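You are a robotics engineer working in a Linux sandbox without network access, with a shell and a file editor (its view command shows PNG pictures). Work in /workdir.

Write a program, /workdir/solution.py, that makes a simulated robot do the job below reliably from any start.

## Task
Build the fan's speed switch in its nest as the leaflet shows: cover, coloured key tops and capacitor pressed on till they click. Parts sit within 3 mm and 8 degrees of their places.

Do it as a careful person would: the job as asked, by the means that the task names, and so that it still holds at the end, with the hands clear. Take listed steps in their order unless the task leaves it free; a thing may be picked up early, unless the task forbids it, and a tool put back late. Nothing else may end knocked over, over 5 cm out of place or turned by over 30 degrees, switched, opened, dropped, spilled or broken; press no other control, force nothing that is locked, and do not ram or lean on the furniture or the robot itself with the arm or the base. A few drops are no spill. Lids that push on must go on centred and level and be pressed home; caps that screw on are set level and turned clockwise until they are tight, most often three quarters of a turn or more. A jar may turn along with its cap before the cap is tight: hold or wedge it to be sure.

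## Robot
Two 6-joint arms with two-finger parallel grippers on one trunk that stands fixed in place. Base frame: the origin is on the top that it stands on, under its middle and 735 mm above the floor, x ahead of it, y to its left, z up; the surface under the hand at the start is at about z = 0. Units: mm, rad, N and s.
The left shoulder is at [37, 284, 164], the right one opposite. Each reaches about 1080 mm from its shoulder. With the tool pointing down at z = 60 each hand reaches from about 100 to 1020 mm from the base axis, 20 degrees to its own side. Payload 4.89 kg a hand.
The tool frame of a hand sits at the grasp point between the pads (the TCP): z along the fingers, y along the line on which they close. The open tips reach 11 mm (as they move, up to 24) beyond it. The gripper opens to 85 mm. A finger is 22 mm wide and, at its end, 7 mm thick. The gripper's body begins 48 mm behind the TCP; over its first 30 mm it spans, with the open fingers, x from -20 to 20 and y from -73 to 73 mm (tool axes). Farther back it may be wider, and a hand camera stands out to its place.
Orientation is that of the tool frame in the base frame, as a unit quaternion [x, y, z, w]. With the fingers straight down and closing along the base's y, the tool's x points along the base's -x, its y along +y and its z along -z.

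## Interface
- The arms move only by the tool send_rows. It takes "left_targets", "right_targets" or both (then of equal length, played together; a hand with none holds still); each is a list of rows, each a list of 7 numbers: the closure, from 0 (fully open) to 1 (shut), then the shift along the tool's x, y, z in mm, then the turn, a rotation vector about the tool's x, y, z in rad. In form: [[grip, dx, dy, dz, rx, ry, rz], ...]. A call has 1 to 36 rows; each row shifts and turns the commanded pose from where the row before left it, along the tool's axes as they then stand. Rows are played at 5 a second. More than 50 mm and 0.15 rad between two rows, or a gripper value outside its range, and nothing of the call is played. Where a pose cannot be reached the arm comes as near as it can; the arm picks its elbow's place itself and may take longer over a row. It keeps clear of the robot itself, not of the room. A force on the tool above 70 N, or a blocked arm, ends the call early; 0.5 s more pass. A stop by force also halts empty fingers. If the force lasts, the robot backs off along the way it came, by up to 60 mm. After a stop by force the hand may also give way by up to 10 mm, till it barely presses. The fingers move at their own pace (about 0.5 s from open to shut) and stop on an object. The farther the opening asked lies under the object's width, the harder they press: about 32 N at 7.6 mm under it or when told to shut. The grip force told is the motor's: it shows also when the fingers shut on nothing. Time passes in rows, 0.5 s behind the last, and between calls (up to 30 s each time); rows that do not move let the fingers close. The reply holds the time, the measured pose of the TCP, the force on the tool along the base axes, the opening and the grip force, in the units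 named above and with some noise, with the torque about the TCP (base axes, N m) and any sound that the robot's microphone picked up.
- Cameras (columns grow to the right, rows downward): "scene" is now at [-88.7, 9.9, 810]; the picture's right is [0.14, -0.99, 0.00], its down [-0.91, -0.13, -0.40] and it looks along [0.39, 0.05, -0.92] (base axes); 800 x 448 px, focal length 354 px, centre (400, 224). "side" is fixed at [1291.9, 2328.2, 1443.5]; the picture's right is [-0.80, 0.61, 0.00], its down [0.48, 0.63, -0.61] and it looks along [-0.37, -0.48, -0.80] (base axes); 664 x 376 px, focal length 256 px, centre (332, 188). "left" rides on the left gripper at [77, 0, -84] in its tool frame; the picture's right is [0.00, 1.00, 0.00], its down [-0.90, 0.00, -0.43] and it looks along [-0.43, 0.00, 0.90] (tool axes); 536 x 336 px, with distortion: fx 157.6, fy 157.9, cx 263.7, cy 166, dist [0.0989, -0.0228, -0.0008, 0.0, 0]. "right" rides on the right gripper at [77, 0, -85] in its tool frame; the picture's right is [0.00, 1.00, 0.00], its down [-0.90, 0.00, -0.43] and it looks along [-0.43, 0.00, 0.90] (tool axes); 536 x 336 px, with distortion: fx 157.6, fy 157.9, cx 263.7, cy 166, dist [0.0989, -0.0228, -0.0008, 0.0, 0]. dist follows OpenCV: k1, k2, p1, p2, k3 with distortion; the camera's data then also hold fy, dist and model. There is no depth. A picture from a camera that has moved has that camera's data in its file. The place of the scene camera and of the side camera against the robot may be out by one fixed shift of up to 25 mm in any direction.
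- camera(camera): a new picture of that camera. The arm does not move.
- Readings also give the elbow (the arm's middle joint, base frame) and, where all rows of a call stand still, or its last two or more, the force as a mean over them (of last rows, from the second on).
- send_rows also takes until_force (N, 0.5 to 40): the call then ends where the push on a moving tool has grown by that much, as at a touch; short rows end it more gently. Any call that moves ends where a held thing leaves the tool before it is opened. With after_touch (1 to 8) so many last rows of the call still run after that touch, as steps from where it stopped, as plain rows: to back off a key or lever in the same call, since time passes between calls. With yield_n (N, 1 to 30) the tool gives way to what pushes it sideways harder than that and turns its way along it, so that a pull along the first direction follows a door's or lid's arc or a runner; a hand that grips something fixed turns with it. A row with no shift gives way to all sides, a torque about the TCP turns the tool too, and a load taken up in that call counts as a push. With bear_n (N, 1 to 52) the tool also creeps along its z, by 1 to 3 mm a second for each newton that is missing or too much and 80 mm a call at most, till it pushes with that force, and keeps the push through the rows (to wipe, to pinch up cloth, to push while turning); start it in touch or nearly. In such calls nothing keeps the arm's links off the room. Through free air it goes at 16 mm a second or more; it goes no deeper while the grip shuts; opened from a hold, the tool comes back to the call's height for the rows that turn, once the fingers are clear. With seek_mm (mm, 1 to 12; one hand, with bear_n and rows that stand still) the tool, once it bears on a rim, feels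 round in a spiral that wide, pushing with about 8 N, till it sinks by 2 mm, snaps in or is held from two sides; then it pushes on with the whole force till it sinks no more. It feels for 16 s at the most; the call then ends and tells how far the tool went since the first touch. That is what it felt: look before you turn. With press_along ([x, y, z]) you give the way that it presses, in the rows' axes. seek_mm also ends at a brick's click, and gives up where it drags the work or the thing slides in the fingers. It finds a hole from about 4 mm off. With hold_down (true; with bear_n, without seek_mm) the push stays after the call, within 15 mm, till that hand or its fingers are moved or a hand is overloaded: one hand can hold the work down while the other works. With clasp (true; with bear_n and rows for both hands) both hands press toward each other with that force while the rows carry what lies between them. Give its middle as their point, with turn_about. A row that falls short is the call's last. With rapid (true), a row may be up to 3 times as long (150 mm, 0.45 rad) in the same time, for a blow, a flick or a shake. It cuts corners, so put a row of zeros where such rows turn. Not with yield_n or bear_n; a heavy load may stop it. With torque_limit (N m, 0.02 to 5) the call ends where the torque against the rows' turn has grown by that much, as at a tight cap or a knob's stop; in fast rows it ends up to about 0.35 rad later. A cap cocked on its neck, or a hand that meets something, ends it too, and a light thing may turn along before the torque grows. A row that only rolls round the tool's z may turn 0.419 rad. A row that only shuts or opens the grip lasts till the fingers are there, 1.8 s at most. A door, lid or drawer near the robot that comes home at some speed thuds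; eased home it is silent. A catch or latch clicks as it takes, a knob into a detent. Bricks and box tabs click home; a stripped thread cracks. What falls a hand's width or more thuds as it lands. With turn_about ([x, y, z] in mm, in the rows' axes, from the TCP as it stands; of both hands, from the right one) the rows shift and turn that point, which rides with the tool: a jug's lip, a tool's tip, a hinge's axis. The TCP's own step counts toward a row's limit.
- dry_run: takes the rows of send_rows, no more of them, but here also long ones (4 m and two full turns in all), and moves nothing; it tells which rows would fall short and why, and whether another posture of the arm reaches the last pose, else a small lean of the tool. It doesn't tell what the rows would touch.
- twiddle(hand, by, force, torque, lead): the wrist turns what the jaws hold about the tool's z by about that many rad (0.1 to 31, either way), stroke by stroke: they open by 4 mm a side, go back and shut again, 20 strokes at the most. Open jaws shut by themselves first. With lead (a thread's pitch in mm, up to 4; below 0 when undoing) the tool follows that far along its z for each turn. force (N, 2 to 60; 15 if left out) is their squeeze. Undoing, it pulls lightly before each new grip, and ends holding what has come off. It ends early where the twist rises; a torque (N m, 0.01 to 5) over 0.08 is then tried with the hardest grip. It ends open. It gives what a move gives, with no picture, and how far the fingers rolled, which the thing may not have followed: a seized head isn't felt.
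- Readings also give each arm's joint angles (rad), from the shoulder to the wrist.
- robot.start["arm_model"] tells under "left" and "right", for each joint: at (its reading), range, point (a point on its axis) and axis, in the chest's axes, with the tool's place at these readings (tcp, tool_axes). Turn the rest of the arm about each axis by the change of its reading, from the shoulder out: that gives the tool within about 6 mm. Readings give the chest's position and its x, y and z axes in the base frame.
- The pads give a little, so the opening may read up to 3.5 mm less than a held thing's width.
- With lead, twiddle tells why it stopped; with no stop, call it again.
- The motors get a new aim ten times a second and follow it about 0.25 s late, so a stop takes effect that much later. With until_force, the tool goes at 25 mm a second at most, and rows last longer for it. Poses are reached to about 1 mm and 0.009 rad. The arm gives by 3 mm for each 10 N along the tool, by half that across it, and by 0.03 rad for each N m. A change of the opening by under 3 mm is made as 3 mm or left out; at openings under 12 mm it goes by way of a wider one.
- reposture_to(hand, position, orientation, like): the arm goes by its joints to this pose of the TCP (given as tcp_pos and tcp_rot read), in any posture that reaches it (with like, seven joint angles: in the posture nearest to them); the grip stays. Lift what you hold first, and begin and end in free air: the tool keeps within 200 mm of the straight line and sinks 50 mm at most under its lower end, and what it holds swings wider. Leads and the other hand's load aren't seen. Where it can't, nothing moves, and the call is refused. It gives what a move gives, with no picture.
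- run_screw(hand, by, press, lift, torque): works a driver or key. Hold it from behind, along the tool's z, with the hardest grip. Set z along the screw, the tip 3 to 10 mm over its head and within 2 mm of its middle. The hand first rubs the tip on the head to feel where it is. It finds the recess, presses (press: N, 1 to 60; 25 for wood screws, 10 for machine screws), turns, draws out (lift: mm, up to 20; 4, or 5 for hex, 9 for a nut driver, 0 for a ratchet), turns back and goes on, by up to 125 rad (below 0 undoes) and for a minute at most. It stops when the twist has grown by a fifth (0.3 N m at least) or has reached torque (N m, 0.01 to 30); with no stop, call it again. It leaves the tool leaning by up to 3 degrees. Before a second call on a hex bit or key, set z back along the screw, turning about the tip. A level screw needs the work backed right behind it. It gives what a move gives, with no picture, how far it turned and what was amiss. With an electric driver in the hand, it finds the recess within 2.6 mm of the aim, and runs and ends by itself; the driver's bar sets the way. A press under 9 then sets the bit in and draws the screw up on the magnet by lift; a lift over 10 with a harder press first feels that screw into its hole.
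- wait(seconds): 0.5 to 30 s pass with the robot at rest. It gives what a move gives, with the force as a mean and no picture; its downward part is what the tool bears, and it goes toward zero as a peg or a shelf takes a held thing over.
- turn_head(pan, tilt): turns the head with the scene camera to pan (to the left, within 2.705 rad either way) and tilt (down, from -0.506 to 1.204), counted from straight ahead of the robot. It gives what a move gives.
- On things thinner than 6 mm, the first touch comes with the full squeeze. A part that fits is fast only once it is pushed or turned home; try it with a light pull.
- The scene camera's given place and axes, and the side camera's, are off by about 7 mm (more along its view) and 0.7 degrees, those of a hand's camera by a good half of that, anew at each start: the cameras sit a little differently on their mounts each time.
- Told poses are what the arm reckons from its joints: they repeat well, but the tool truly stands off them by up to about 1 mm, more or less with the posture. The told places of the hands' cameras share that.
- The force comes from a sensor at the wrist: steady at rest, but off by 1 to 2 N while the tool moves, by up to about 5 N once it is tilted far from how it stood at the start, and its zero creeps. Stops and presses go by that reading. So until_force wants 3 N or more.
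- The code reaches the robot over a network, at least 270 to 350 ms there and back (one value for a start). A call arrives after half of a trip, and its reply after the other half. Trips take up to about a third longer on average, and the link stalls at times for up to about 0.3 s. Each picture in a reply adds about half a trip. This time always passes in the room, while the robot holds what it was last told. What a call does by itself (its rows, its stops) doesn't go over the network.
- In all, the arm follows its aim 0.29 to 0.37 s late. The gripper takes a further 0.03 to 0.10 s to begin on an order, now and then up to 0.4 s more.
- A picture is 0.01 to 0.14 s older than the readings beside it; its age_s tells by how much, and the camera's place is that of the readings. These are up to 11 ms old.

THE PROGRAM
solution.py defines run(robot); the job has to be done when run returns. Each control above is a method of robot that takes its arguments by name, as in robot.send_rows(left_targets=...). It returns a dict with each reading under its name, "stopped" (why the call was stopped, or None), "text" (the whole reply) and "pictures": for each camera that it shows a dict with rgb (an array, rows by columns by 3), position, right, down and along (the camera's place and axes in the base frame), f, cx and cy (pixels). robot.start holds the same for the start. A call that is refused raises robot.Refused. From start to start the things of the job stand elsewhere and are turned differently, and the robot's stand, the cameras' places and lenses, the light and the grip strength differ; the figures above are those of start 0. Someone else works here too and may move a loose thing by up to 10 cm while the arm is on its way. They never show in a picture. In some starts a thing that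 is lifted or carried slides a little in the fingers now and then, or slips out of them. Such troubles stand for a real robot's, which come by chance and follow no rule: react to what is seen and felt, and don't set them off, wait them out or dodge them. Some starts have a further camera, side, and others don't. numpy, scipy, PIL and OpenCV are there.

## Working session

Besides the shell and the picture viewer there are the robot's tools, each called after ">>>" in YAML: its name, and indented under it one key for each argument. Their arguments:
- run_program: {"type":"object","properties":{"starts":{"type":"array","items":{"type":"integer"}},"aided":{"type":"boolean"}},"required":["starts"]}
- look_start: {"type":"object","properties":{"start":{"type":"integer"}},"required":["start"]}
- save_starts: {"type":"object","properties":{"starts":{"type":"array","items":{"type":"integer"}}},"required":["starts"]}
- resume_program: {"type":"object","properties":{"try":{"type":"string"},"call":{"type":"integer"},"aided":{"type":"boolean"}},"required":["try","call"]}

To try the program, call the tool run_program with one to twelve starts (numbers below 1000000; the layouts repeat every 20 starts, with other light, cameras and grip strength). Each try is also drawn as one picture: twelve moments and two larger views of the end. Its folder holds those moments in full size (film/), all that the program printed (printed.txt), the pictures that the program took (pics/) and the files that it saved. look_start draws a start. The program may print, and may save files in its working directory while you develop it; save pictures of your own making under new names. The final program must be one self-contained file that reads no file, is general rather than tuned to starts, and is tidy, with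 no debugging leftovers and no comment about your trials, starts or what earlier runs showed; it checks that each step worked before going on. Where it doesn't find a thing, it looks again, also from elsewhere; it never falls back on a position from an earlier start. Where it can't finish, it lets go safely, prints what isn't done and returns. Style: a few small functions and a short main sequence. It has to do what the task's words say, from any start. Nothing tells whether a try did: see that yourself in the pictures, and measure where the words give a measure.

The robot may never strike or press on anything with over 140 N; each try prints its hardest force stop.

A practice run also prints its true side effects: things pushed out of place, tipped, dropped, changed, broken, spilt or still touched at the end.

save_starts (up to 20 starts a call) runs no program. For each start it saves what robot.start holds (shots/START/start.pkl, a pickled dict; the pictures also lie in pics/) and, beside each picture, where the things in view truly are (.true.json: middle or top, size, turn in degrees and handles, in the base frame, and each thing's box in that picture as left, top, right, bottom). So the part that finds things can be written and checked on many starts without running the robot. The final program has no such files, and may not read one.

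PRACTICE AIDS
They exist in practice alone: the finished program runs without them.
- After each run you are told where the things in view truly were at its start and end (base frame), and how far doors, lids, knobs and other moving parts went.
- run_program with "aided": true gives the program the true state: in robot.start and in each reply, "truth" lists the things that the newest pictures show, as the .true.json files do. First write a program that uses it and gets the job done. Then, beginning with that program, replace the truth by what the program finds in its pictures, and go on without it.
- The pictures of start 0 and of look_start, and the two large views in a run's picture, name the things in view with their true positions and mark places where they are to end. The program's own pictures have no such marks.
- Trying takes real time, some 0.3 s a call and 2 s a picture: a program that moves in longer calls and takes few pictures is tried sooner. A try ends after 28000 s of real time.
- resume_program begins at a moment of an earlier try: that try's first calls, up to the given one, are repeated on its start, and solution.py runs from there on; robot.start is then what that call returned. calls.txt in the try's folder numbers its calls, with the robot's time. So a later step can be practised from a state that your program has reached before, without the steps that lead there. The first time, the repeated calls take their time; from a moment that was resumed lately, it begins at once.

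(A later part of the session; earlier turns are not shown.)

```bash
cd /workdir; cat src/40_parts.py src/50_bench.py
```

```text
# ---------------------------------------------------------------- the parts

def block(x, y, z):
    return np.array([[a, b, c] for a in x for b in y for c in z], float)


def drum(diameter, z, x=0.0, y=0.0):
    angles = np.radians(np.arange(0, 360, 22.5))
    return np.array([[x + diameter / 2 * np.cos(a), y + diameter / 2 * np.sin(a), c] for a in angles for c in z])


# A way to rest: tilted about one of the part's own axes, or perched so high on something else.
Rest = namedtuple("Rest", "tilt axis perch", defaults=["y", 0])
STANDING, LYING = Rest(0), Rest(90)

# A kind of part, upright as in the switch and about its middle: its colour against the wood, its convex
# pieces, the marks that stand out from that colour, the ways in which it can rest, the turn that leaves it
# looking the same, its width and the fingertips' height where it is held, and how dark or light it may be.
Kind = namedtuple("Kind", "name tint pieces marks rests period width hold shade", defaults=[(-9, 9)])
GREY, BRASS, CYAN = (-0.17, 0.28), (0.05, -0.35), (-1.4, 0.4)
STRIP = [block((-1, 1), (y, y + 35), (-7, 7)) for y in (-52.5, -17.5, 17.5)]
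STRIP_RESTS = (STANDING, LYING, Rest(7, "x"), Rest(0, perch=9))
KEY = [drum(19, (-6.5, 6.5))]

CONTACT = Kind("contact strip", BRASS, STRIP, [], STRIP_RESTS, 180, 2, 7)
LATCH = Kind("latch bar", GREY, STRIP, [(piece, 0.3) for piece in STRIP] + [(piece[1::2], 1.2) for piece in STRIP],
             STRIP_RESTS, 180, 2, 7)
SPRING = Kind("spring", GREY, [drum(10, (-12, 12))], [], (STANDING, LYING), 0, 10, 16)
PLUNGER = Kind("plunger", GREY, [drum(15.5, (-17, -3)), drum(10, (-3, 10)), drum(6, (10, 17))], [],
               (STANDING, Rest(102)), 0, 10, 17)
COVER = Kind("cover", CYAN,
             [block(x, y, z) for y in ((-56, 0), (0, 56))
              for x, z in (((-25, 25), (10.5, 13.25)), ((-25, -22.5), (-13.25, 13)), ((22.5, 25), (-13.25, 13)))],
             [(block((17.8, 20.8), (-50, 50), (13.25,)), 0.1)] + [(drum(11.8, (13.25,), 0, y), 0.3) for y in (-36, -12, 12, 36)],
             (STANDING, LYING, Rest(-90), Rest(180)), 360, 50, 12.5)
KEYS = [Kind(name + " key top", tint, KEY, [], (STANDING, LYING), 0, 19, 3, (0.05, 9) if tint == GREY else (-9, 9)) for name, tint in
        (("red", (0.8, 0.15)), ("white", GREY), ("yellow", (0.03, -0.85)), ("green", (-0.75, -0.2)))]
CAPACITOR = Kind("capacitor", GREY, [block((-18, 18), (-8, 8), (-13, 13))],
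                 [(drum(2.5, (-21, -13), x), -1.5) for x in (-9, 9)], (Rest(90, "x"), LYING, Rest(180)), 180, 36, 12, (-9, -0.2))
KINDS = [CONTACT, LATCH, *[SPRING] * 4, *[PLUNGER] * 4, COVER, *KEYS, CAPACITOR]

# What stands fixed on the board, in the housing's frame.
HOUSING = [block((-38, 38), (-56, 56), (0, 22)), block((-19, 19), (-108, 68), (0, 22)),
           block((-25, 25), (-56, 56), (0, 46)), block((-18, 18), (-91, -73), (0, 27))]
HOLDERS = {CONTACT.name: (15, 190), LATCH.name: (70, 190)}
FIXTURES = ([block((x - 8, x + 8), (y + end - 6, y + end + 6), (0, 23)) for x, y in HOLDERS.values() for end in (-43.5, 43.5)]
            + [drum(7, (0, 22), -85, y) for y in (150, 200, 250, 300)] + [block((22, 58), (311, 329), (0, 23))])
BOARD = block((-160, 160), (-420, 420), (0, BOARD_TOP))
LABEL = block((-160, -130), (-55, 55), (BOARD_TOP,))
LEAFLET_FOOT = block((172, 215), (-240, 240), (0, 10))
LEAFLET = np.vstack([LEAFLET_FOOT, block((350, 380), (-240, 240), (270,))])


class Thing:
    """A part where it lies: in one of its rests, turned by a yaw, with its middle at `centre`."""

    def __init__(self, kind, rest, yaw, xy, ground):
        self.kind, self.rest, self.yaw, self.ground = kind, rest, yaw, ground
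        self.axes = turn("z", yaw) @ turn(rest.axis, rest.tilt)
        self.centre = np.array([*xy[:2], ground + rest.perch - (np.vstack(kind.pieces) @ self.axes[2]).min()])
        self.upright = abs(rest.tilt) < 20
        self.long = kind.pieces is STRIP or kind is COVER
        self.flat = kind.pieces is STRIP and rest == LYING

    def placed(self, points):
        return points @ self.axes.T + self.centre

    def pieces(self):
        return [self.placed(piece) for piece in self.kind.pieces]

    def outline(self):
        return self.placed(np.vstack(self.kind.pieces + [mark for mark, _ in self.kind.marks]))


def ground_at(site, xy):
    x, y, _ = site.local([*xy[:2], 0])
    return site.origin[2] + (BOARD_TOP if abs(x) < 160 and abs(y) < 420 else 0.0)


# ---------------------------------------------------------------- finding the parts

def paint(view, layers, corner, size, fine=4):
    """Draws convex pieces, each with its shade, as the view would show them in a window."""
    canvas = np.zeros((size[1] * fine, size[0] * fine), np.float32)
    for points, shade in layers:
        outline = ((view.pixel(points) - corner + 0.5) * fine - 0.5) * 16
        cv2.fillConvexPoly(canvas, cv2.convexHull(outline.round().astype(np.int32)), shade, shift=4)
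    return cv2.resize(canvas, tuple(size), interpolation=cv2.INTER_AREA)


def cut(image, corner, size):
    """A window of an image, with zeros beyond its border."""
    return cv2.warpAffine(image, np.float32([[1, 0, -corner[0]], [0, 1, -corner[1]]]), tuple(size), flags=cv2.INTER_NEAREST)


class Stains:
    """Where a picture's colours differ from the wood around them, apart from what is already explained."""

    def __init__(self, view, known):
        self.view = view
        self.size = view.log.shape[1::-1]
        red, green, blue = cv2.split(cv2.GaussianBlur(view.log, (0, 0), 0.6))
        self.near, self.wide = (np.dstack([relief(red - green, window), relief(blue - green, window)]) for window in (61, 161))
        self.light = 2 * relief((green - 4.4) / 2, 61)
        self.pixels = np.stack(np.meshgrid(*map(np.arange, self.size)), -1)
        self.open = view.unhidden(self.pixels).astype(np.float32)
        self.explain(known)

    def explain(self, pieces):
        covered = paint(self.view, [(piece, 1) for piece in pieces], (0, 0), self.size, 1)
        self.open *= 1 - cv2.dilate(covered, np.ones((3, 3)))

    def of(self, tint, black=False):
        """1 where the picture has the tint and 0 on bare wood."""
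        change = self.wide if tint == CYAN else self.near
        unit = np.float32(np.divide(tint, np.dot(tint, tint)))
        along, across = change @ unit, abs(change[..., 0] * unit[1] - change[..., 1] * unit[0])
        stain = along - np.clip(across - 0.4 * abs(along) - 0.15, 0, np.maximum(along, 0))
        if black:
            dark = (-self.light - 0.45) / 0.6
            stain = np.minimum(np.where(dark > 0.3, np.maximum(stain, dark), stain), 0.8)
        return np.clip(stain, -1.2, 1.2) * self.open


def relief(image, window):
    """How far an image of values near zero stands above its median in a window."""
    levels = np.clip(image * 100 + 128.5, 0, 255).astype(np.uint8)
    return image - (cv2.medianBlur(levels, window) - np.float32(128)) / 100


def sketch(view, thing):
    """A thing as a view would show it among the stains, and the corner and size of its window."""
    facing = (view.origin - thing.centre) @ thing.axes[:, 2] > 0
    drawing = [(piece, 1) for piece in thing.pieces()]
    marks = [(thing.placed(mark), shade) for mark, shade in thing.kind.marks]
    drawing = drawing + marks if facing else marks + drawing
    outline = view.pixel(np.vstack([points for points, _ in drawing]))
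    corner = np.floor(outline.min(0)).astype(int) - 4
    size = np.ceil(outline.max(0)).astype(int) + 5 - corner
    return cv2.GaussianBlur(paint(view, drawing, corner, size), (0, 0), 0.8), corner, size


def match(layers, thing, reach):
    """The shift that lays a thing best on the stains, and the score there."""
    grid = plane_grid(thing.centre, 0, (2 * reach, 2 * reach), reach / 10)
    overlap, area = np.zeros((2, *grid.shape[:2]))
    for stains, image in layers:
        shape, corner, size = sketch(stains.view, thing)
        shifts = stains.view.pixel(grid) - stains.view.pixel(thing.centre)
        margin = int(abs(shifts).max()) + 3
        for total, source, pattern in ((overlap, image, shape), (area, stains.open + 0.1, shape ** 2)):
            sums = cv2.matchTemplate(cut(source, corner - margin, size + 2 * margin), pattern, cv2.TM_CCORR)
            total += cv2.remap(sums, (shifts + margin).astype(np.float32), None, cv2.INTER_CUBIC)
    scores = overlap / np.sqrt(abs(area) + 1)
    return (peak(scores) - 10) * reach / 10, scores.max()


def likeness(layers, thing):
    """How well a thing accounts for the stains in and around its outline: 1 at best."""
    sums = []
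    for stains, image in layers:
        shape, corner, size = sketch(stains.view, thing)
        around = cv2.dilate(np.float32(abs(shape) > 0.3), cv2.getStructuringElement(cv2.MORPH_ELLIPSE, (9, 9)))
        seen, shape = cut(image, corner, size) * around, shape * (0.3 + 0.7 * cut(stains.open, corner, size))
        sums.append([np.sum(seen * shape), np.linalg.norm(seen) * np.linalg.norm(shape), np.sum(shape ** 2),
                     np.sum(cut(stains.light, corner, size) * shape ** 2)])
    overlap, most, area, light = np.sum(sums, 0) + 1e-6
    thing.depth, thing.light = overlap / area, light / area  #DEV
    darkest, lightest = thing.kind.shade
    doubt = max(0, 0.35 - overlap / area) * 3 + max(0, darkest - light / area, light / area - lightest) * 0.4
    return overlap / most - doubt - (0 if thing.rest == thing.kind.rests[0] else 0.025)


def fit(layers, kind, rest, xy, site):
    """The best pose near xy for a kind of part in one of its rests."""
    radius = np.linalg.norm(np.vstack(kind.pieces), axis=1).max()
    period = kind.period if rest.tilt == 0 or kind.pieces is STRIP and rest == LYING else 360
    step = np.degrees(7 / radius)
    yaws = np.linspace(0, period, int(period / step) + 1, endpoint=False)
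    for reach in (8 + 0.4 * radius, max(5, 0.35 * radius), 2, 1):
        results = [match(layers, Thing(kind, rest, yaw, xy, ground_at(site, xy)), reach) for yaw in yaws]
        scores = np.array([score for _, score in results])
        xy, yaw = xy + results[scores.argmax()][0], np.interp(peak(scores)[0], range(len(yaws)), yaws)
        step /= 3
        yaws = yaw + step * np.arange(-2, 3) if period else yaws
    thing = Thing(kind, rest, yaw, xy, ground_at(site, xy))
    score, holder = likeness(layers, thing), HOLDERS.get(kind.name)
    x, y, _ = site.local(thing.centre)
    if holder and rest == STANDING and np.hypot(5 * (x - holder[0]), y - holder[1]) < 20:
        place = site.world([holder[0], y if abs(y - holder[1]) > 3 else holder[1], 0])
        thing, score = Thing(kind, rest, site.yaw, place, thing.ground), score + 0.15
        likeness(layers, thing)  #DEV
    thing.likeness = score
    return thing


def strongest_stain(all_stains, tint, wanted):
    """The most marked unexplained spot of a tint: its strength, its picture and its pixel."""
    spots = []
    for stains in all_stains:
        strength = cv2.GaussianBlur(stains.of(tint), (0, 0), 1.8) * wanted[stains] * stains.open
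        spots.append((strength.max(), stains, np.unravel_index(strength.argmax(), strength.shape)))
    return max(spots, key=lambda spot: spot[0])


def find_things(views, site, known, kinds, centre, radius):
    """The loose parts of the given kinds that the views show within a radius."""
    known = [site.world(piece) for piece in known + [LABEL, LEAFLET_FOOT]] + [drum(165, (0, 120), 60, y) for y in (-420, 420)]
    all_stains = [Stains(view, known) for view in views]
    floor = {stains: stains.view.floor(stains.pixels, 18.0) for stains in all_stains}
    wanted = {stains: (np.linalg.norm(xy - centre[:2], axis=-1) < radius) & (abs(xy[..., 1]) < 500) & (xy[..., 0] > 70)
              & (site.local(np.dstack([xy, xy[..., 0]]))[..., 0] < 168) for stains, xy in floor.items()}
    things = []
    for tint in sorted({kind.tint for kind in kinds}, key=lambda tint: -np.hypot(*tint)):
        for _ in range(12 + 2 * sum(kind.tint == tint for kind in kinds)):
            if tint != GREY and any(thing.kind.tint == tint for thing in things):
                break
            strength, stains, spot = strongest_stain(all_stains, tint, wanted)
            if strength < (0.28 if tint in (GREY, BRASS) else 0.45):
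                break
            labels = cv2.connectedComponents((stains.of(tint) > 0.4 * strength).astype(np.uint8))[1]
            blob = (labels == labels[spot]) & (labels > 0) | (np.hypot(*np.moveaxis(stains.pixels - spot[::-1], -1, 0)) < 3)
            xy = np.median(floor[stains][blob], axis=0)
            showing = [other for other in all_stains if other.view.shows(np.array([*xy, 18.0]))] or [stains]
            fits = []
            for kind in {kind.name: kind for kind in kinds if kind.tint == tint}.values():
                layers = [(other, other.of(tint, kind is CAPACITOR)) for other in showing]
                fits += [fit(layers, kind, rest, xy, site) for rest in kind.rests]
            thing = max(fits, key=lambda thing: thing.likeness)
            if thing.likeness > 0.72:
                things.append(thing)
                for other in all_stains:
                    other.explain(thing.pieces())
            log("    seed", xy, "n", len(layers), [(t.kind.name[:6], t.rest.tilt + t.rest.perch, round(float(t.likeness), 2)) for t in sorted(fits, key=lambda t: -t.likeness)[:3]], thing.centre, round(thing.yaw), "d %.2f L %.2f" % (thing.depth, thing.light), level=2)  #DEV
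            if stains.open[spot]:
                wanted[stains] &= ~blob
    return things


# ---------------------------------------------------------------- the bench

def solid(points):
    """The faces of the room that a convex piece takes up, down to the table."""
    return ConvexHull(np.vstack([points, points * [1, 1, 0] - 5 * UP])).equations


def hand_points(pose, opening):
    """Points on the hand's outside."""
    finger = [[x, opening / 2 + y * (7 + min(6, -1.2 * z)), z]
              for x in np.linspace(-11, 11, 7) for y in (0, 0.33, 0.67, 1) for z in (0, -2.5, -5, -9, -14, -20, -27, -35)]
    knuckle = [[x, opening / 2 + y, z] for x in (-18, -6, 6, 18) for y in (5, 15, 25, 35) for z in (-45, -58)]
    body = [[x, y, -70] for x in (-21, 0, 21) for y in np.linspace(0, 73, 8)]
    half = np.array(finger + knuckle + body)
    camera = block(np.linspace(50, 100, 5), np.linspace(-26, 26, 5), (-95, -130))
    return pose.tip + np.vstack([half, half * [1, -1, 1], drum(90, (-105, -135, -170, -210)), camera]) @ tool_axes(pose).T


def clearance(points, solids):
    return min((points @ faces[:, :3].T + faces[:, 3]).max(1).min() for faces in solids)


class Bench:
    """The two arms, the housing and what is known of the loose parts."""

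    def __init__(self, robot):
        self.arms = [Arm(robot, "left"), Arm(robot, "right")]
        self.active = None
        self.site = None
        self.built = list(HOUSING)      # the switch so far, in the housing's frame
        self.wanted = list(KINDS)
        self.things = []
        self.barred = []                # poses that the hand has failed to get to
        self.misses = []                # places where the jaws have not found what the pictures showed

    def pieces(self, but=None):
        fixed = [self.site.world(piece) for piece in self.built + FIXTURES]
        return fixed + [piece for thing in self.things if thing is not but for piece in thing.pieces()]

    def room_for_hand(self, near, but=None):
        """A function that tells by how much the hand's points clear the things near a place."""
        pieces = [piece for piece in self.pieces(but) if np.linalg.norm(piece - near, axis=1).min() < 240]
        solids = [solid(piece) for piece in pieces + [self.site.world(LEAFLET)]]
        return lambda hand: clearance(hand, solids)

    def is_barred(self, pose):
        return any(np.linalg.norm(pose.tip - old.tip) < 5 and abs(wrap(pose.yaw - old.yaw)) < 10 for old in self.barred)

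    def way(self, arm, pose, hang=0.0):
        """The poses that lead an arm, with a load that hangs so far below its tips, over everything to a pose."""
        top = max([50.0] + [piece[:, 2].max() for piece in (self.pieces() if self.site else [])])
        z = top + hang + 12 + 11 * np.sin(np.radians(max(abs(pose.pitch), abs(arm.pose.pitch))))
        return arm.ascent(arm.pose, z) + arm.ascent(pose, z)[::-1]

    def travel(self, arm, pose, opening):
        """Brings the empty hand to a pose, setting its jaws once they are clear of everything."""
        way = self.way(arm, pose)
        if opening != arm.opening and way[2].tip[2] > arm.pose.tip[2] + 5:
            arm.move(*way[:3])
        arm.opening = opening
        return arm.move(*self.way(arm, pose))

    def use(self, arm):
        """Gets the other arm out of the way."""
        if self.active not in (arm, None):
            self.park(self.active)
        self.active = arm

    def park(self, arm):
        arm.move(*self.way(arm, Pose(np.array([400.0, 400.0 * arm.side, 250.0]), 0, 0)))

    def view_from(self, arm, pose):
        """A picture from a pose, or none if the arm cannot get there."""
        self.use(arm)
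        if not arm.can_reach(*self.way(arm, pose)):
            log("  no view", arm.name, pose)  #DEV
            return []
        self.travel(arm, pose, 0)
        return [arm.look()]

    def update(self, views, centre, radius):
        """Replaces what is known of the parts within a radius by what the views show."""
        def inside(thing):
            return np.linalg.norm(thing.centre[:2] - centre[:2]) < radius
        found = [thing for thing in find_things(views, self.active.site, self.built, self.wanted, centre, radius + 25)
                 if sum(np.linalg.norm(thing.centre - place) < 5 for place in self.misses) < 3]
        self.things = [thing for thing in self.things if not inside(thing)] + list(filter(inside, found))

    def survey(self, shift=0.0):
        views = []
        for arm in sorted(self.arms, key=lambda arm: arm is not self.active):
            for x, y, pitch in ((400, 110, 8), (215, 110, 15), (225, 300, 22), (290, 400, 15), (400, 330, 8)):
                views += self.view_from(arm, camera_at([x + shift, (y - 2 * shift) * arm.side, 235 + shift], 0, pitch))
        self.update(views, self.site.origin, 900)

    def arm_for(self, place):
        """The arm on a place's side; near the middle, the one that is at work."""
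        return max(self.arms, key=lambda arm: arm.side * place[1] + 120 * (arm is self.active))

    def inspect(self, place):
        """Takes a close look at a place from two sides."""
        arm = self.arm_for(place)
        distance, yaw = np.linalg.norm((place - arm.base)[:2]), azimuth(place - arm.base)
        pitch = np.interp(distance, (170, 290), (25, 0))
        views = []
        for back, aside in ((5, 45), (45, -45)):
            spot = arm.base + turn("z", yaw) @ [max(distance - back, 150), aside, 175 + pitch]
            views += self.view_from(arm, camera_at(spot, yaw, pitch))
        if views:
            self.update(views, place, 75)

    def locate(self, kind):
        """The part of this kind that is nearest to the housing, as a close look has just shown it."""
        for shift in (0, 25, 50, None):
            for _ in range(4):
                known = [thing.centre for thing in self.things if thing.kind is kind]
                if not known:
                    break
                place = min(known, key=lambda centre: np.linalg.norm(centre - self.site.origin))
                self.inspect(place)
                near = [thing for thing in self.things if thing.kind is kind and np.linalg.norm(thing.centre - place) < 30]
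                if near:
                    return min(near, key=lambda thing: np.linalg.norm(thing.centre - place))
            if shift is None:
                raise Failed(f"the {kind.name} is nowhere to be seen")
            self.survey(shift)

    def free_spots(self, radius):
        """Places on the board near the housing with so much room round them, the best first."""
        solids = [solid(piece) for piece in self.pieces()]
        spots = self.site.world([[x, y, BOARD_TOP] for x in range(-115, 130, 15) for y in range(-300, 301, 20)])
        rooms = np.min([(spots @ faces[:, :3].T + faces[:, 3])[:, abs(faces[:, 2]) < 0.5].max(1) for faces in solids], 0)
        rooms = np.minimum(rooms, 165 - abs(self.site.local(spots)[:, 0]))
        costs = 5 * np.maximum(radius - rooms, 0) + 0.3 * np.linalg.norm(spots - self.site.origin, axis=1)
        costs += np.maximum(300 - np.min([np.linalg.norm(spots - arm.base, axis=1) for arm in self.arms], 0), 0)
        costs += 100 * (clearance_each(spots, self.site.world(LABEL)) < 25)
        return spots[np.argsort(costs)]


def clearance_each(points, piece):
    faces = solid(piece)
    return (points @ faces[:, :3].T + faces[:, 3]).max(1)


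def camera_at(place, yaw, pitch):
    """The pose that brings the hand's camera to a place."""
    pose = Pose(np.array(place, float), yaw, pitch)
    return pose._replace(tip=pose.tip - tool_axes(pose) @ [77, 0, -85 - TIP])


def find_housing(bench, arm):
    """Finds the housing with an arm's camera, and from it how that camera sits on the hand."""
    for x, y in ((300, 0), (260, 120), (340, -120), (400, 200 * arm.side)):
        views = bench.view_from(arm, camera_at([x, y, 300], 0, 8))
        score, site = spot_housing(views[0], np.array([x + 40, y])) if views else (0, None)
        if score < 0.7:
            continue
        socket = Pose(site.world(SOCKET_HOLES.mean(0)), site.yaw, 0)
        arm.move(*bench.way(arm, at_height(socket, 55)))
        if not arm.touch(at_height(socket, 10), stride=2.5):
            continue
        site.origin[2] = arm.tip[2] - socket.tip[2]
        for yaw, pitch, ahead, aside, z in ((0, 0, 40, 0, 190), (0, 0, 50, 70, 85), (0, 25, 30, -50, 55), (0, -25, 0, 0, 55),
                                            (-90, 0, 70, 30, 70), (-90, 0, -5, 0, 60), (45, 0, 50, 0, 130),
                                            (90, 0, 0, 0, 50), (90, 0, 82, 0, 62), (90, 0, 120, 0, 130)):
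            tip = site.world([0, -82, z]) + turn("z", site.yaw + yaw) @ [ahead, aside, 0]
            views += bench.view_from(arm, Pose(tip, site.yaw + yaw, pitch))
        result = calibrate(views, site, arm.mount)
        if result:
            arm.mount, arm.site = result
            log(arm.name, "site", arm.site.origin, round(arm.site.yaw, 2), "mount", arm.mount - views[0].told_mount())  #DEV
            return arm.site
    raise Failed("the housing is nowhere to be seen")
```

```bash
cd /workdir; cat src/60_grasp.py
```

```text
# ---------------------------------------------------------------- picking up and putting down

class Grasp(namedtuple("Grasp", "arm pose opening tilt")):
    """A way to hold a thing; `tilt` is the change of pitch that then stands it upright."""

    def offset(self, thing):
        """Where the thing's middle is in the shut jaws, in the tool's axes."""
        return (thing.centre - self.pose.tip) @ tool_axes(self.pose) * [1, 0, 1]


# Ever tighter ways to get round a thing: the cost, how much wider the jaws open and the room that they need.
LEEWAYS = ((0, 14, 6), (10, 8, 2.5), (20, 5, 1.2))


def span(thing, yaw):
    """The thing's width between jaws that close across a yaw."""
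    return np.ptp(thing.outline() @ heading(yaw + 90))


def corner_at(point, yaw, pitch):
    """The pose whose pads have their lowest corner at a point."""
    pose = Pose(point, yaw, pitch)
    return pose._replace(tip=point + 11 * tool_axes(pose)[:, 0])


def fitting_grasps(thing):
    """The holds in which a part can go to its seat, each as its cost, pose and tilt."""
    kind = thing.kind
    if kind is CAPACITOR:
        yield from righting_grasps(thing)
    elif thing.flat:
        yield from nipping_grasps(thing)
    elif thing.rest == STANDING:
        tip = np.array([*thing.centre[:2], thing.ground + kind.hold])
        for yaw in (thing.yaw + 90, thing.yaw - 90) if kind.period else range(-180, 180, 15):
            yield (yaw < thing.yaw if kind.period else abs(abs(yaw) - 90) / 10), Pose(tip, yaw, 0), 0


def righting_grasps(thing):
    """Aslant on a lying part, with its foot sticking out ahead of the pads."""
    up = thing.axes[:, 2]
    if abs(up[2]) < 0.5:
        for way in (1, -1) if thing.kind is SPRING else (1,):
            yaw = azimuth(way * up)
            foot = (np.vstack(thing.pieces()) @ heading(yaw)).min()
            tilt = min(thing.rest.tilt, 97)
            for pitch in (tilt - 30, tilt - 38):
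                back = foot + 4 + 22 * np.cos(np.radians(pitch)) - thing.centre @ heading(yaw)
                corner = np.array([*thing.centre[:2], thing.ground + 1.5]) + back * heading(yaw)
                yield -pitch, corner_at(corner, yaw, pitch), -tilt


def nipping_grasps(thing):
    """By the edges of a flat strip, which only the pads' corners can hold, leaving its middle free."""
    for yaw in (thing.yaw + 90, thing.yaw - 90):
        for back in (17, 25, 35):
            yield back, corner_at(thing.centre - back * heading(yaw), yaw, 22), 0


def shifting_grasps(thing):
    """Any hold that will do to carry a part elsewhere; a long part is only taken square."""
    middle = thing.centre[2] - thing.ground
    spots = [(1.5, 0), (1.5, -5), (1.5, 5), (middle - 4, 0), (middle - 2, -5), (middle - 4, 5)] + [(middle + 1.5, 0)] * int(middle > 10)
    if thing.long:
        spots = [(middle - 2, along) for along in (0, -15, 15, -30, 30, -42, 42)]
    for offset in (90, 270) if thing.long else range(0, 360, 15):
        yaw = thing.yaw + offset
        awkward = span(thing, yaw) + (0 if thing.upright else 20 * abs(thing.axes[:, 2] @ heading(yaw + 90)) + abs(wrap(4 * offset)) / 12)
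        for pitch in range(30 if thing.flat else 0, 61, 15):
            slope = np.tan(np.radians(pitch))
            for lift, along in spots:
                rise = np.clip(middle + 3 * (lift > 1.5) - lift, 0, 8)
                back = (min(rise / max(slope, 1e-3), 22 * np.cos(np.radians(pitch))) - rise * slope) / 2 + along
                corner = np.array([*thing.centre[:2], thing.ground + max(lift, 1.5)]) + back * heading(yaw)
                yield awkward + pitch / 5 + abs(along) + lift / 3, corner_at(corner, yaw, pitch), 0


def choose(bench, arm, thing, options, leeways=LEEWAYS):
    """The cheapest of the grasps that leaves the hand room and is in the arm's reach, if any."""
    room, board = bench.room_for_hand(thing.centre, thing), [solid(bench.site.world(BOARD))]
    outward, too_far = azimuth(thing.centre - arm.base), defaultdict(list)
    grasps = [(cost + extra + abs(wrap(pose.yaw - outward)) * pose.pitch / 600, margin,
               Grasp(arm, arm.facing(pose), span(thing, pose.yaw) + spare, tilt))
              for cost, pose, tilt in options if arm.may_reach(pose) and not bench.is_barred(pose)
              for extra, spare, margin in leeways]
    for _, margin, grasp in sorted(grasps, key=lambda entry: entry[0]):
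        pose, yaws = grasp.pose, too_far[grasp.pose.pitch]
        if grasp.opening > 80 or yaws.count(pose.yaw) >= 3 or len(yaws) >= (12 if pose.pitch else 3):
            continue
        hand = hand_points(pose, grasp.opening)
        between = pose.tip + block((-10, 0, 10), np.linspace(-0.5, 0.5, 9) * grasp.opening, (-1, -8)) @ tool_axes(pose).T
        if clearance(hand + (margin - 0.8) * UP, board) > margin and room(hand) > margin and room(between) > 0:
            bench.use(arm)
            if arm.can_reach(*bench.way(arm, pose), opening=grasp.opening):
                return grasp
            yaws.append(pose.yaw)
    return None


def reach_down(bench, grasp):
    """Brings the open jaws round a part; False if they meet something or fall short."""
    arm = grasp.arm
    over, *down = arm.ascent(grasp.pose, grasp.pose.tip[2] + 36)[::-1]
    if (bench.travel(arm, over, grasp.opening) and not arm.touch(*down, stride=6, force=6)
            and np.linalg.norm(arm.tip - grasp.pose.tip) < 3):
        return True
    bench.barred.append(grasp.pose)
    return False


def let_go(arm, spare):
    """Opens the jaws a little and draws them straight up."""
    arm.jaws(arm.gap + spare)
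    arm.rise(24)


def take(bench, thing, grasp, widths):
    """Grips a part and tells how it is held; None, with the jaws clear again, if what they find is not between the widths."""
    arm = grasp.arm
    if reach_down(bench, grasp):
        for _ in range(2 if thing.flat else 0):
            arm.touch(at_height(grasp.pose, grasp.pose.tip[2] - 4))
        arm.jaws(0)
        log("  gripped", arm.name, grasp.pose.tip, "yaw %.0f pitch %.0f" % grasp.pose[1:3], "gap", arm.gap, "open %.0f" % grasp.opening, "F", arm.force)  #DEV
        if arm.holding and min(widths) - 2.5 < arm.gap < max(widths) + 2.5:
            bench.things.remove(thing)
            return grasp._replace(pose=grasp.pose._replace(tip=arm.tip))
        bench.misses.append(thing.centre)
    log("  not taken", arm.tip - grasp.pose.tip, arm.gap)  #DEV
    arm.jaws(max(grasp.opening, arm.gap + 5))
    arm.rise(32)
    return None


def centre_across(bench, thing, grasp):
    """Squeezes a round part a quarter turn from the grasp, which settles where it stands along the pads."""
    arm, room = grasp.arm, bench.room_for_hand(thing.centre, thing)
    for yaw in sorted((grasp.pose.yaw - 90, grasp.pose.yaw + 90), key=lambda yaw: abs(yaw - arm.pose.yaw)):
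        cross = grasp._replace(pose=grasp.pose._replace(yaw=yaw))
        if room(hand_points(cross.pose, cross.opening)) > 2.5 and arm.can_reach(*bench.way(arm, cross.pose), opening=cross.opening):
            if reach_down(bench, cross):
                arm.jaws(0)
                across = heading(yaw + 90)
                thing.centre += across * ((arm.tip - thing.centre) @ across)
                arm.jaws(cross.opening)
            return


def carry(bench, arm, pose, hang):
    """Brings the held part to a pose; False, after a look for it, if it has dropped out."""
    start = arm.tip
    for _ in range(3):
        if arm.move(*bench.way(arm, pose, hang)) and arm.holding:
            return True
        arm.jaws(0)
        if not arm.holding:
            log("  DROPPED at", arm.tip)  #DEV
            for place in (arm.tip, start):
                bench.inspect(place * [1, 1, 0])
            return False
    raise Failed(f"the {arm.name} arm is blocked")


def placings(bench, thing, grasp):
    """The poses at which the held part can be put down on the board, each with the part as it would then rest."""
    arm, pitch = grasp.arm, grasp.pose.pitch + grasp.tilt
    held = (thing.outline() - grasp.pose.tip) @ tool_axes(grasp.pose)
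    middle = grasp.offset(thing)
    spots = bench.free_spots(np.linalg.norm(held - middle, axis=1).max() + 45)
    for spot in islice((spot for spot in spots if bench.arm_for(spot) is arm), 0, 60, 2):
        room = bench.room_for_hand(spot)
        for yaw in azimuth(spot - arm.base) + np.array([0, 30, -30, 60, -60, 90, -90, 120, -120, 150, -150]):
            axes = tool_axes(Pose(spot, yaw, pitch))
            pose = Pose(spot - (axes @ middle) * [1, 1, 0] - (held @ axes[2]).min() * UP, yaw, pitch)
            if arm.may_reach(pose) and room(hand_points(pose, grasp.opening)) > 5:
                rest = STANDING if grasp.tilt or thing.upright else thing.rest
                yield pose, Thing(thing.kind, rest, thing.yaw + yaw - grasp.pose.yaw, spot, spot[2])


def set_aside(bench, thing, grasp):
    """Puts the held part down on the board, stood up if the grasp allows, and if it can where it is easy to take."""
    arm = grasp.arm
    for choosy in (True, False):
        for pose, placed in placings(bench, thing, grasp):
            onward = fitting_grasps(placed) if placed.upright or placed.flat else [
                option for option in righting_grasps(placed) if abs(option[1].yaw) < 80]
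            hang = pose.tip[2] - placed.ground
            if (not choosy or choose(bench, arm, placed, onward, LEEWAYS[:1])) and arm.can_reach(*bench.way(arm, pose, hang)):
                if not carry(bench, arm, at_height(pose, pose.tip[2] + 12), hang):
                    return
                arm.touch(at_height(pose, pose.tip[2] - 2), stride=1.5)
                log("  set aside", choosy, pose.tip, "yaw %.0f pitch %.0f" % pose[1:3], "at", arm.tip - pose.tip, "gap", arm.gap)  #DEV
                let_go(arm, 10)
                bench.things.append(placed)
                return
    raise Failed(f"there is no room to put the {thing.kind.name} down")


def hand_over(bench, thing, grasp):
    """Holds a nipped strip out aslant, for the other hand to take by its faces; the strip and how it is then held."""
    giver, taker = sorted(bench.arms, key=lambda arm: arm is not grasp.arm)
    accept = Pose(bench.site.world([105, 0, 100]), 0, 0, 45 * taker.side)
    offer = Pose(accept.tip, 0, grasp.pose.pitch, 45 * giver.side)
    offer = offer._replace(tip=accept.tip - tool_axes(offer) @ grasp.offset(thing))
    giver.rise(24)
    if not carry(bench, giver, offer, 20):
        return thing, None
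    approach = [drawn_back(accept, by) for by in (120, 40, 0)]
    taker.opening = 18
    if taker.can_reach(*approach) and taker.move(*approach[:2]) and not taker.touch(accept, stride=6, force=6):
        taker.jaws(0)
    log("  handover", giver.gap, taker.gap, giver.tip - offer.tip, taker.tip - accept.tip, giver.force, taker.force)  #DEV
    bench.active, leaver = (taker, giver) if taker.holding and taker.gap < 4 else (giver, taker)
    leaver.jaws(leaver.gap + 12)
    leaver.move(drawn_back(leaver.pose, 120), stride=20)
    bench.park(leaver)
    if leaver is taker:
        set_aside(bench, thing, grasp)
        return thing, None
    upright = Thing(thing.kind, STANDING, 90, thing.centre, thing.ground)
    return upright, Grasp(taker, Pose(upright.centre, 0, 0), 16, 0)


def make_handy(bench, awkward):
    """Stands a part up, or moves it to where it can be stood up or taken, or else clears away a neighbour."""
    def distance(thing):
        return np.linalg.norm(thing.centre - awkward.centre)

    for thing in sorted((thing for thing in bench.things if distance(thing) < 75), key=distance):
        arm = bench.arm_for(thing.centre)
        righting = [] if thing.kind is CAPACITOR or thing.long else righting_grasps(thing)
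        grasp = choose(bench, arm, thing, righting) or choose(bench, arm, thing, shifting_grasps(thing))
        if grasp:
            grasp = take(bench, thing, grasp, (0, span(thing, grasp.pose.yaw) + 1))
            return grasp and set_aside(bench, thing, grasp)
```

```bash
cd /workdir; cat src/70_fit.py src/99_dev.py; cat build.sh
```

```text
# ---------------------------------------------------------------- fitting the parts

# Where a part's middle ends in the housing's frame; how far above that it first meets an edge, and below what
# height it has passed them all; how far along x and y to search at the first edge and at lower ones; the push
# that it may need to click; and whether the way in is tight.
Seat = namedtuple("Seat", "kind centre rise clear reaches push tight", defaults=[((2.8, 2.8), (1.9, 1.9)), 0, False])
PEGS = (36, 12, -12, -36)
STEPS = ([Seat(strip, (x, 0, 24), 29, 7, ((1, 5.5), (1.9, 1))) for strip, x in ((CONTACT, -14.3), (LATCH, 14.3))]
         + [Seat(SPRING, (0, y, 29), 13, 9) for y in PEGS]
         + [Seat(PLUNGER, (0, y, 48), 10, 7) for y in PEGS]
         + [Seat(COVER, (0, 0, 35.25), 24, 8.5, ((2.8, 1), (1, 3.7)), 40)]
         + [Seat(key, (0, y, 64.5), 7, 3.5, push=16) for key, y in zip(KEYS, PEGS)]
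         + [Seat(CAPACITOR, (0, -82, 40), 8, 3.5, ((1, 3.7), (1, 1)), 40, True)])


def hops(reach, lever):
    """Sideways offsets to try, the likeliest first: a long part that is caught by one end has to go the other way."""
    grid = [np.array([x, y, 0]) * 0.9 for x in range(-3, 4) for y in range(-6, 7) if x or y]
    sizes = [np.linalg.norm(hop[:2] / reach) for hop in grid]
    ranks = [size + (abs(lever) > 35 and hop[1] * lever > 0) for hop, size in zip(grid, sizes)]
    return [grid[index] for index in np.argsort(ranks) if sizes[index] <= 1]


def blocked(arm, edge, depth, idle):
    """Hops over to a place at an edge's height and tries to go deeper; where along y it is caught, or None if it is not."""
    arm.move(at_height(arm.pose, edge.tip[2] + 2.7), at_height(edge, edge.tip[2] + 2.7))
    arm.play(at_height(edge, edge.tip[2] - depth), stride=4.5, dwell=2)
    push, twist = arm.force[2] - idle[0][2], arm.torque[0] - idle[1][0]
    log("    probe", arm.tip, "F", arm.force - idle[0], "T", (arm.torque - idle[1]) * 100, level=1)  #DEV
    return None if arm.clicked or push < 1.5 or arm.tip[2] < edge.tip[2] - 1.5 else 1000 * twist / push


def feel_in(arm, seat, goal):
    """Lowers the held part to its goal, hopping round each edge that it meets; False if it finds no way."""
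    idle, aim, depth = (arm.force, arm.torque), goal, 6 if seat.tight else 1.3
    for edges_passed in range(6):
        arm.touch(at_height(aim, goal.tip[2] - 1))
        log("    down", aim.tip[:2] - goal.tip[:2], "left", arm.tip - goal.tip, "F", arm.force - idle[0], level=1)  #DEV
        height = arm.tip[2] - goal.tip[2]
        if height < seat.clear or seat.tight and edges_passed or arm.clicked or not arm.holding:
            return arm.holding
        aim = edge = at_height(aim, arm.tip[2])
        lever = blocked(arm, edge, depth, idle)
        if lever is not None:
            places = (edge._replace(tip=edge.tip + hop) for hop in hops(seat.reaches[int(height < seat.rise - 3)], lever))
            aim = next((place for place in places if blocked(arm, place, depth, idle) is None), None)
            if aim is None:
                return False
    return False


def press(arm, idle, push):
    """Pushes down, a little more at a time, till something clicks or the push is reached."""
    for _ in range(int(push / 3) + 5):
        if arm.clicked or arm.force[2] - idle > push:
            break
        arm.play(at_height(arm.pose, arm.pose.tip[2] - 1.5))
        log("    press", arm.tip, arm.force - [0, 0, idle], arm.clicked, level=1)  #DEV
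    arm.play(at_height(arm.pose, arm.tip[2] - 0.5))


def put_in(bench, seat, thing, grasp):
    """Carries the held part to its seat and fits it there; False if it is still in the hand or lost."""
    arm, kind, site = grasp.arm, seat.kind, grasp.arm.site
    quarter = np.sign(wrap(grasp.pose.yaw - thing.yaw)) if kind is COVER else 1 if grasp.tilt else np.sign(arm.pose.yaw + 1e-6)
    goal = Pose(site.world(seat.centre), site.yaw + 90 * quarter, grasp.pose.pitch + grasp.tilt)
    hang = -((thing.outline() - grasp.pose.tip) @ tool_axes(grasp.pose) @ tool_axes(goal)[2]).min()
    goal = goal._replace(tip=goal.tip - tool_axes(goal) @ grasp.offset(thing))
    if not carry(bench, arm, at_height(goal, goal.tip[2] + seat.rise + 12), hang):
        return False
    in_hand(arm, kind, grasp.offset(thing))  #DEV
    arm.move(at_height(goal, goal.tip[2] + seat.rise + 3), stride=4, until_force=4)
    arm.clicked, idle = False, arm.force[2]
    if not feel_in(arm, seat, goal):
        return False
    if seat.push:
        press(arm, idle, seat.push / 2 + 2)
    log("  seated", arm.tip - goal.tip, "click", arm.clicked)  #DEV
    let_go(arm, 6)
    return not seat.push or arm.clicked or press_home(bench, arm, seat)


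def press_home(bench, arm, seat):
    """Presses a part that sits loosely in its seat with the fingertips; whether it is then home."""
    top = np.vstack(seat.kind.pieces)[:, 2].max()
    pose = Pose(arm.site.world(seat.centre) + (top + 10) * UP, arm.site.yaw + 90, 0)
    arm.rise(20)
    bench.travel(arm, pose, 22 if seat.kind is COVER else 0)
    idle = arm.force[2]
    arm.touch(at_height(pose, pose.tip[2] - 12))
    press(arm, idle, seat.push)
    log("  pressed", arm.tip - pose.tip + 10 * UP, arm.clicked)  #DEV
    proud = arm.tip[2] - pose.tip[2] + 10
    arm.rise(20)
    if not arm.clicked and 1 < proud < seat.rise:
        raise Failed(f"the {seat.kind.name} sticks short of its seat")
    return arm.clicked or abs(proud) <= 1


def install(bench, seat):
    """Fetches a part for a seat, by way of a free place if it lies awkwardly, and fits it."""
    kind = seat.kind
    for _ in range(10):
        thing = bench.locate(kind)
        log(kind.name, thing.rest, thing.centre, round(thing.yaw, 1), "l %.2f" % thing.likeness, truth(thing))  #DEV
        grasp = choose(bench, bench.active, thing, fitting_grasps(thing))
        if not grasp:
            make_handy(bench, thing)
            continue
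        if not kind.period:
            centre_across(bench, thing, grasp)
        grasp = take(bench, thing, grasp, [span(thing, grasp.pose.yaw) if thing.flat else kind.width])
        if grasp and thing.flat:
            thing, grasp = hand_over(bench, thing, grasp)
        if grasp and put_in(bench, seat, thing, grasp):
            bench.built += [piece + seat.centre for piece in kind.pieces]
            bench.wanted.remove(kind)
            return
        if grasp and grasp.arm.holding:
            set_aside(bench, thing, grasp._replace(tilt=0))
    raise Failed(f"the {kind.name} could not be brought into its seat")


def run(robot):
    bench = Bench(robot)
    left = list(STEPS)
    try:
        for arm in bench.arms:
            arm.move(at_height(arm.pose, max(arm.pose.tip[2], 310)))
            bench.park(arm)
        for arm in bench.arms[::-1]:
            bench.site = find_housing(bench, arm)
        bench.survey()
        log("survey", [(t.kind.name[:6], t.rest.tilt + t.rest.perch, *t.centre[:2].round().astype(int).tolist()) for t in bench.things])  #DEV
        while left:
            install(bench, left[0])
            left.pop(0)
    except (Failed, robot.Refused) as trouble:
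        print(f"Stopped: {trouble}. Not fitted:", ", ".join(seat.kind.name for seat in left))
    finale(bench)  #DEV
    for arm in bench.arms:
        if arm.holding:
            arm.touch(at_height(arm.pose, 0), stride=4)
            let_go(arm, 10)
        bench.park(arm)


import pickle, time, os
np.set_printoptions(suppress=True, precision=1, linewidth=200)
DEV = dict(n=0, calls=0, truth={}, t=0)
_log = open('log.txt', 'w') if not os.path.exists('src') else None
def log(*a, level=0):
    if _log: print('[%d %ds]' % (DEV['calls'], DEV['t']), *a, file=_log, flush=True)
    elif level <= int(os.environ.get('LV', 0)): print(*a)
def keep(arm, view):
    DEV['n'] += 1
    pickle.dump((arm.name, view.picture, view.tcp, view.tip, arm.mount, arm.site and (arm.site.origin, arm.site.yaw), arm.pose and tuple(arm.pose), DEV['truth']), open('v%03d.pkl' % DEV['n'], 'wb'))
    log('    view', DEV['n'], level=2)
def note(arm, reply):
    extra = [l for l in reply['text'].split('\n') if l and not l.startswith(('t:', 'left_', 'right_', 'chest', 'head', 'heard: snap')) and 'joints allow' not in l and 'as much as was asked' not in l and 'hardest press' not in l and 'stops so far' not in l]
    if extra: log('    >>', [e[:170] for e in extra], 'gap', arm.gap, 'tip', arm.tip)
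def truth(thing):
    T = [t for t in (DEV['truth'] or []) if thing.kind.name in t['name']]
    if not T: return ''
    t = min(T, key=lambda t: np.linalg.norm(thing.centre - t['centre']))
    return 'ERR %s tilt %s' % (thing.centre - t['centre'], t['tilt'])
def in_hand(arm, kind, inside):
    arm.look()
    T = [t for t in (DEV['truth'] or []) if kind.name in t['name']]
    if T:
        t = min(T, key=lambda t: np.linalg.norm(arm.tip - t['centre']))
        log('  in hand v%d' % DEV['n'], 'off', np.array(t['centre']) - arm.tip - arm.axes @ inside, 'yaw', t['yaw'], 'tilt', t['tilt'], 'gap', arm.gap)
def finale(bench):
    arm = bench.active
    if bench.site and not arm.holding:
        bench.view_from(arm, Pose(bench.site.world([-45, -20, 90]), 0, -15))
    log('  END', *['%s %s%s' % (t['name'].split()[-2][:3] + t['name'].split()[-1][:3], bench.site.local(t['centre']).round().astype(int), ' tilt %d' % t['tilt'] if t['tilt'] else '') for t in DEV['truth'] or [] if not any(k in t['name'] for k in ('board', 'leaflet', 'housing'))])
class Spy:
    def __init__(s, robot): s.r = robot; s.start = robot.start; s.Refused = robot.Refused
    def __getattr__(s, k):
        def f(**kw):
            DEV['calls'] += 1
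            if DEV['calls'] == DEV.get('cap', 900): raise Failed('cap')
            r = getattr(s.r, k)(**kw)
            DEV['t'] = r.get('t', DEV['t'])
            if k == 'camera': DEV['truth'] = r.get('truth')
            return r
        return f
_run = run
def run(robot):
    t = time.time()
    _run(Spy(robot)); print('real %.0f s' % (time.time() - t))
#!/bin/sh
# ./build.sh [final]
cd /workdir
if [ "$1" = final ]; then cat src/[1-8]*.py | grep -v '#DEV$' > solution.py; else cat src/[1-9]*.py > solution.py; fi
python3 -c "import solution" && wc -l solution.py
```

```bash
cd /workdir; cat sh lg; echo; head -c 6000 runs/030_start212/log.txt | cut -c1-220 | head -20; echo ...; grep -v "seed\|view \|probe\|down " runs/030_start212/log.txt | cut -c1-250 | tail -40
```

```text
#!/bin/sh
# ./sh run from n
K=0 W=${W:-150} ./lg runs/$1 | grep -v "no reach\|survey\|END\| site \|agreeing\|in hand\| down \| press " | sed 's/Rest(tilt=\(-\?[0-9]*\), axis=.\(.\)., perch=\([0-9]*\))/\2\1+\3/; s/ (the readings.*//; s/; the commanded.*//; s/the force on the tool passed its limit/FORCE/' | tail -n +${2:-1} | head -${3:-30}
#!/bin/sh
# ./lg runs/xxx : the log, with probes collapsed
grep -v "seed\|  view" $1/log.txt | cut -c1-${W:-170} | awk -v K=${K:-2} '/probe|press /{n++; if(n<=K) print; last=$0; next} {if(n>K) print "   ...(" n ") " last; n=0; print}'

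[7 11s]     view 1
[12 20s]     view 2
[15 23s]     view 3
[18 26s]     view 4
[21 29s]     view 5
[24 34s]     view 6
[27 36s]     view 7
[30 42s]     view 8
[33 45s]     view 9
[36 48s]     view 10
[39 50s]     view 11
[39 50s]   agreeing 11 [0.7 0.1 0.2 0.5 0.7 0.3 0.1 0.1 0.2 0.3 0.1]
[39 50s] right site [360.3 -49.8  -0.4] -0.05 mount [-1.  -2.4  4.2 -0.2  0.2  0. ]
[43 60s]     view 12
[48 70s]     view 13
[51 72s]     view 14
[54 75s]     view 15
[57 79s]     view 16
[60 83s]     view 17
[63 86s]     view 18
...
[39 50s]   agreeing 11 [0.7 0.1 0.2 0.5 0.7 0.3 0.1 0.1 0.2 0.3 0.1]
[39 50s] right site [360.3 -49.8  -0.4] -0.05 mount [-1.  -2.4  4.2 -0.2  0.2  0. ]
[75 99s]   agreeing 11 [0.3 0.1 0.1 0.3 0.6 0.4 0.2 0.1 0.1 0.5 0.3]
[75 99s] left site [359.1 -50.2  -0.2] 0.67 mount [ 2.2 -0.4 -2.   0.1 -0.2 -0. ]
[106 134s] survey [('cover', 0, 448, -387), ('yellow', 0, 483, -283), ('red ke', 0, 496, -200), ('green ', 0, 363, -294), ('contac', 0, 375, 140), ('plunge', 0, 199, -385), ('plunge', 0, 202, -232), ('plunge', 0, 286, -411), ('capaci', 90, 509, 203),
[113 173s] contact strip Rest(tilt=0, axis='y', perch=0) [371.8 139.9  18.8] 0.7 l 1.11 ERR [-3.2 -0.1 -0.2] tilt 0
[117 191s]   gripped left [371.8 139.9  18.8] yaw 91 pitch 0 gap 1.9 open 16 F [4.9 0.2 0.4]
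[119 194s]   in hand v35 off [0.3 0.3 0.6] yaw -89.0 tilt 1 gap 1.9
[121 204s]   seated [ 0.1  0.2 -0.3] click False
[130 215s] latch bar Rest(tilt=0, axis='y', perch=0) [426.8 140.6  18.8] 0.7 l 1.05 ERR [-2.2  0.6 -0.2] tilt 0
[136 236s] latch bar Rest(tilt=0, axis='y', perch=0) [426.8 140.6  18.8] 0.7 l 1.05 ERR [-2.2  0.6 -0.2] tilt 0
[142 256s] latch bar Rest(tilt=0, axis='y', perch=0) [426.8 140.6  18.8] 0.7 l 1.05 ERR [-2.2  0.6 -0.2] tilt 0
[148 273s] latch bar Rest(tilt=0, axis='y', perch=0) [426.8 140.6  18.8] 0.7 l 1.05 ERR [-2.2  0.6 -0.2] tilt 0
[154 295s] latch bar Rest(tilt=0, axis='y', perch=0) [426.8 140.6  18.8] 0.7 l 1.05 ERR [-2.2  0.6 -0.2] tilt 0
[160 315s] latch bar Rest(tilt=0, axis='y', perch=0) [426.8 140.6  18.8] 0.7 l 1.05 ERR [-2.2  0.6 -0.2] tilt 0
[166 332s] latch bar Rest(tilt=0, axis='y', perch=0) [426.8 140.6  18.8] 0.7 l 1.04 ERR [-2.2  0.6 -0.2] tilt 0
[172 352s] latch bar Rest(tilt=0, axis='y', perch=0) [426.8 140.6  18.8] 0.7 l 1.05 ERR [-2.2  0.6 -0.2] tilt 0
[178 370s] latch bar Rest(tilt=0, axis='y', perch=0) [426.8 140.6  18.8] 0.7 l 1.05 ERR [-2.2  0.6 -0.2] tilt 0
[184 389s] latch bar Rest(tilt=0, axis='y', perch=0) [426.8 140.6  18.8] 0.7 l 1.05 ERR [-2.2  0.6 -0.2] tilt 0
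[187 407s]   END latbar [ 72 189  19] constr [-13   0  24] keyplu [ -77 -361   29] keyplu [-159 -181   29] keyspr [-81 222  24] keyplu [ -81 -147   29] keyspr [-67 173  24] keytop [ 135 -151   19] keytop [  85 -102   19] keytop [ 121 -235   19] keyto
```

```bash
cd /workdir; grep -n "cover" runs/030_start203/log.txt | grep -v seed | cut -c1-200 | head -40
```

```text
58:[106 132s] survey [('cover', 0, 386, -219), ('yellow', 0, 342, -376), ('red ke', 0, 404, -50), ('green ', 0, 317, -260), ('contac', 0, 325, 189), ('plunge', 0, 131, -179), ('plunge', 0, 185, -170),
199:[402 657s] cover Rest(tilt=0, axis='y', perch=0) [ 385.2 -220.    24.9] 0.2 l 0.98 ERR [ 0.2  0.  -0.1] tilt 0
222:[450 733s] cover Rest(tilt=0, axis='y', perch=0) [ 239.3 -201.1   24.9] 320.6 l 0.97 ERR [ 0.3 -0.1 -0.1] tilt 0
245:[498 806s] cover Rest(tilt=0, axis='y', perch=0) [ 238.9 -200.7   24.9] 320.9 l 0.97 ERR [-0.1  0.3 -0.1] tilt 0
268:[546 879s] cover Rest(tilt=0, axis='y', perch=0) [ 239.2 -200.6   24.9] 321.0 l 0.97 ERR [ 0.2  0.4 -0.1] tilt 0
291:[594 952s] cover Rest(tilt=0, axis='y', perch=0) [ 239.3 -200.7   24.9] 321.0 l 0.97 ERR [ 0.3  0.3 -0.1] tilt 0
314:[642 1025s] cover Rest(tilt=0, axis='y', perch=0) [ 239.5 -200.6   24.9] 320.5 l 0.97 ERR [-0.5  0.4 -0.1] tilt 0
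337:[690 1099s] cover Rest(tilt=0, axis='y', perch=0) [ 239.4 -200.7   24.9] 320.9 l 0.97 ERR [ 0.4  0.3 -0.1] tilt 0
360:[738 1171s] cover Rest(tilt=0, axis='y', perch=0) [ 239.9 -200.8   24.9] 320.8 l 0.97 ERR [-0.1  0.2 -0.1] tilt 0
383:[786 1246s] cover Rest(tilt=0, axis='y', perch=0) [ 239.5 -200.5   24.9] 321.2 l 0.97 ERR [-0.5  0.5 -0.1] tilt 0
409:[839 1326s] cover Rest(tilt=0, axis='y', perch=0) [ 240.1 -199.4   24.9] 320.6 l 0.97 ERR [ 0.1  0.6 -0.1] tilt 0
```

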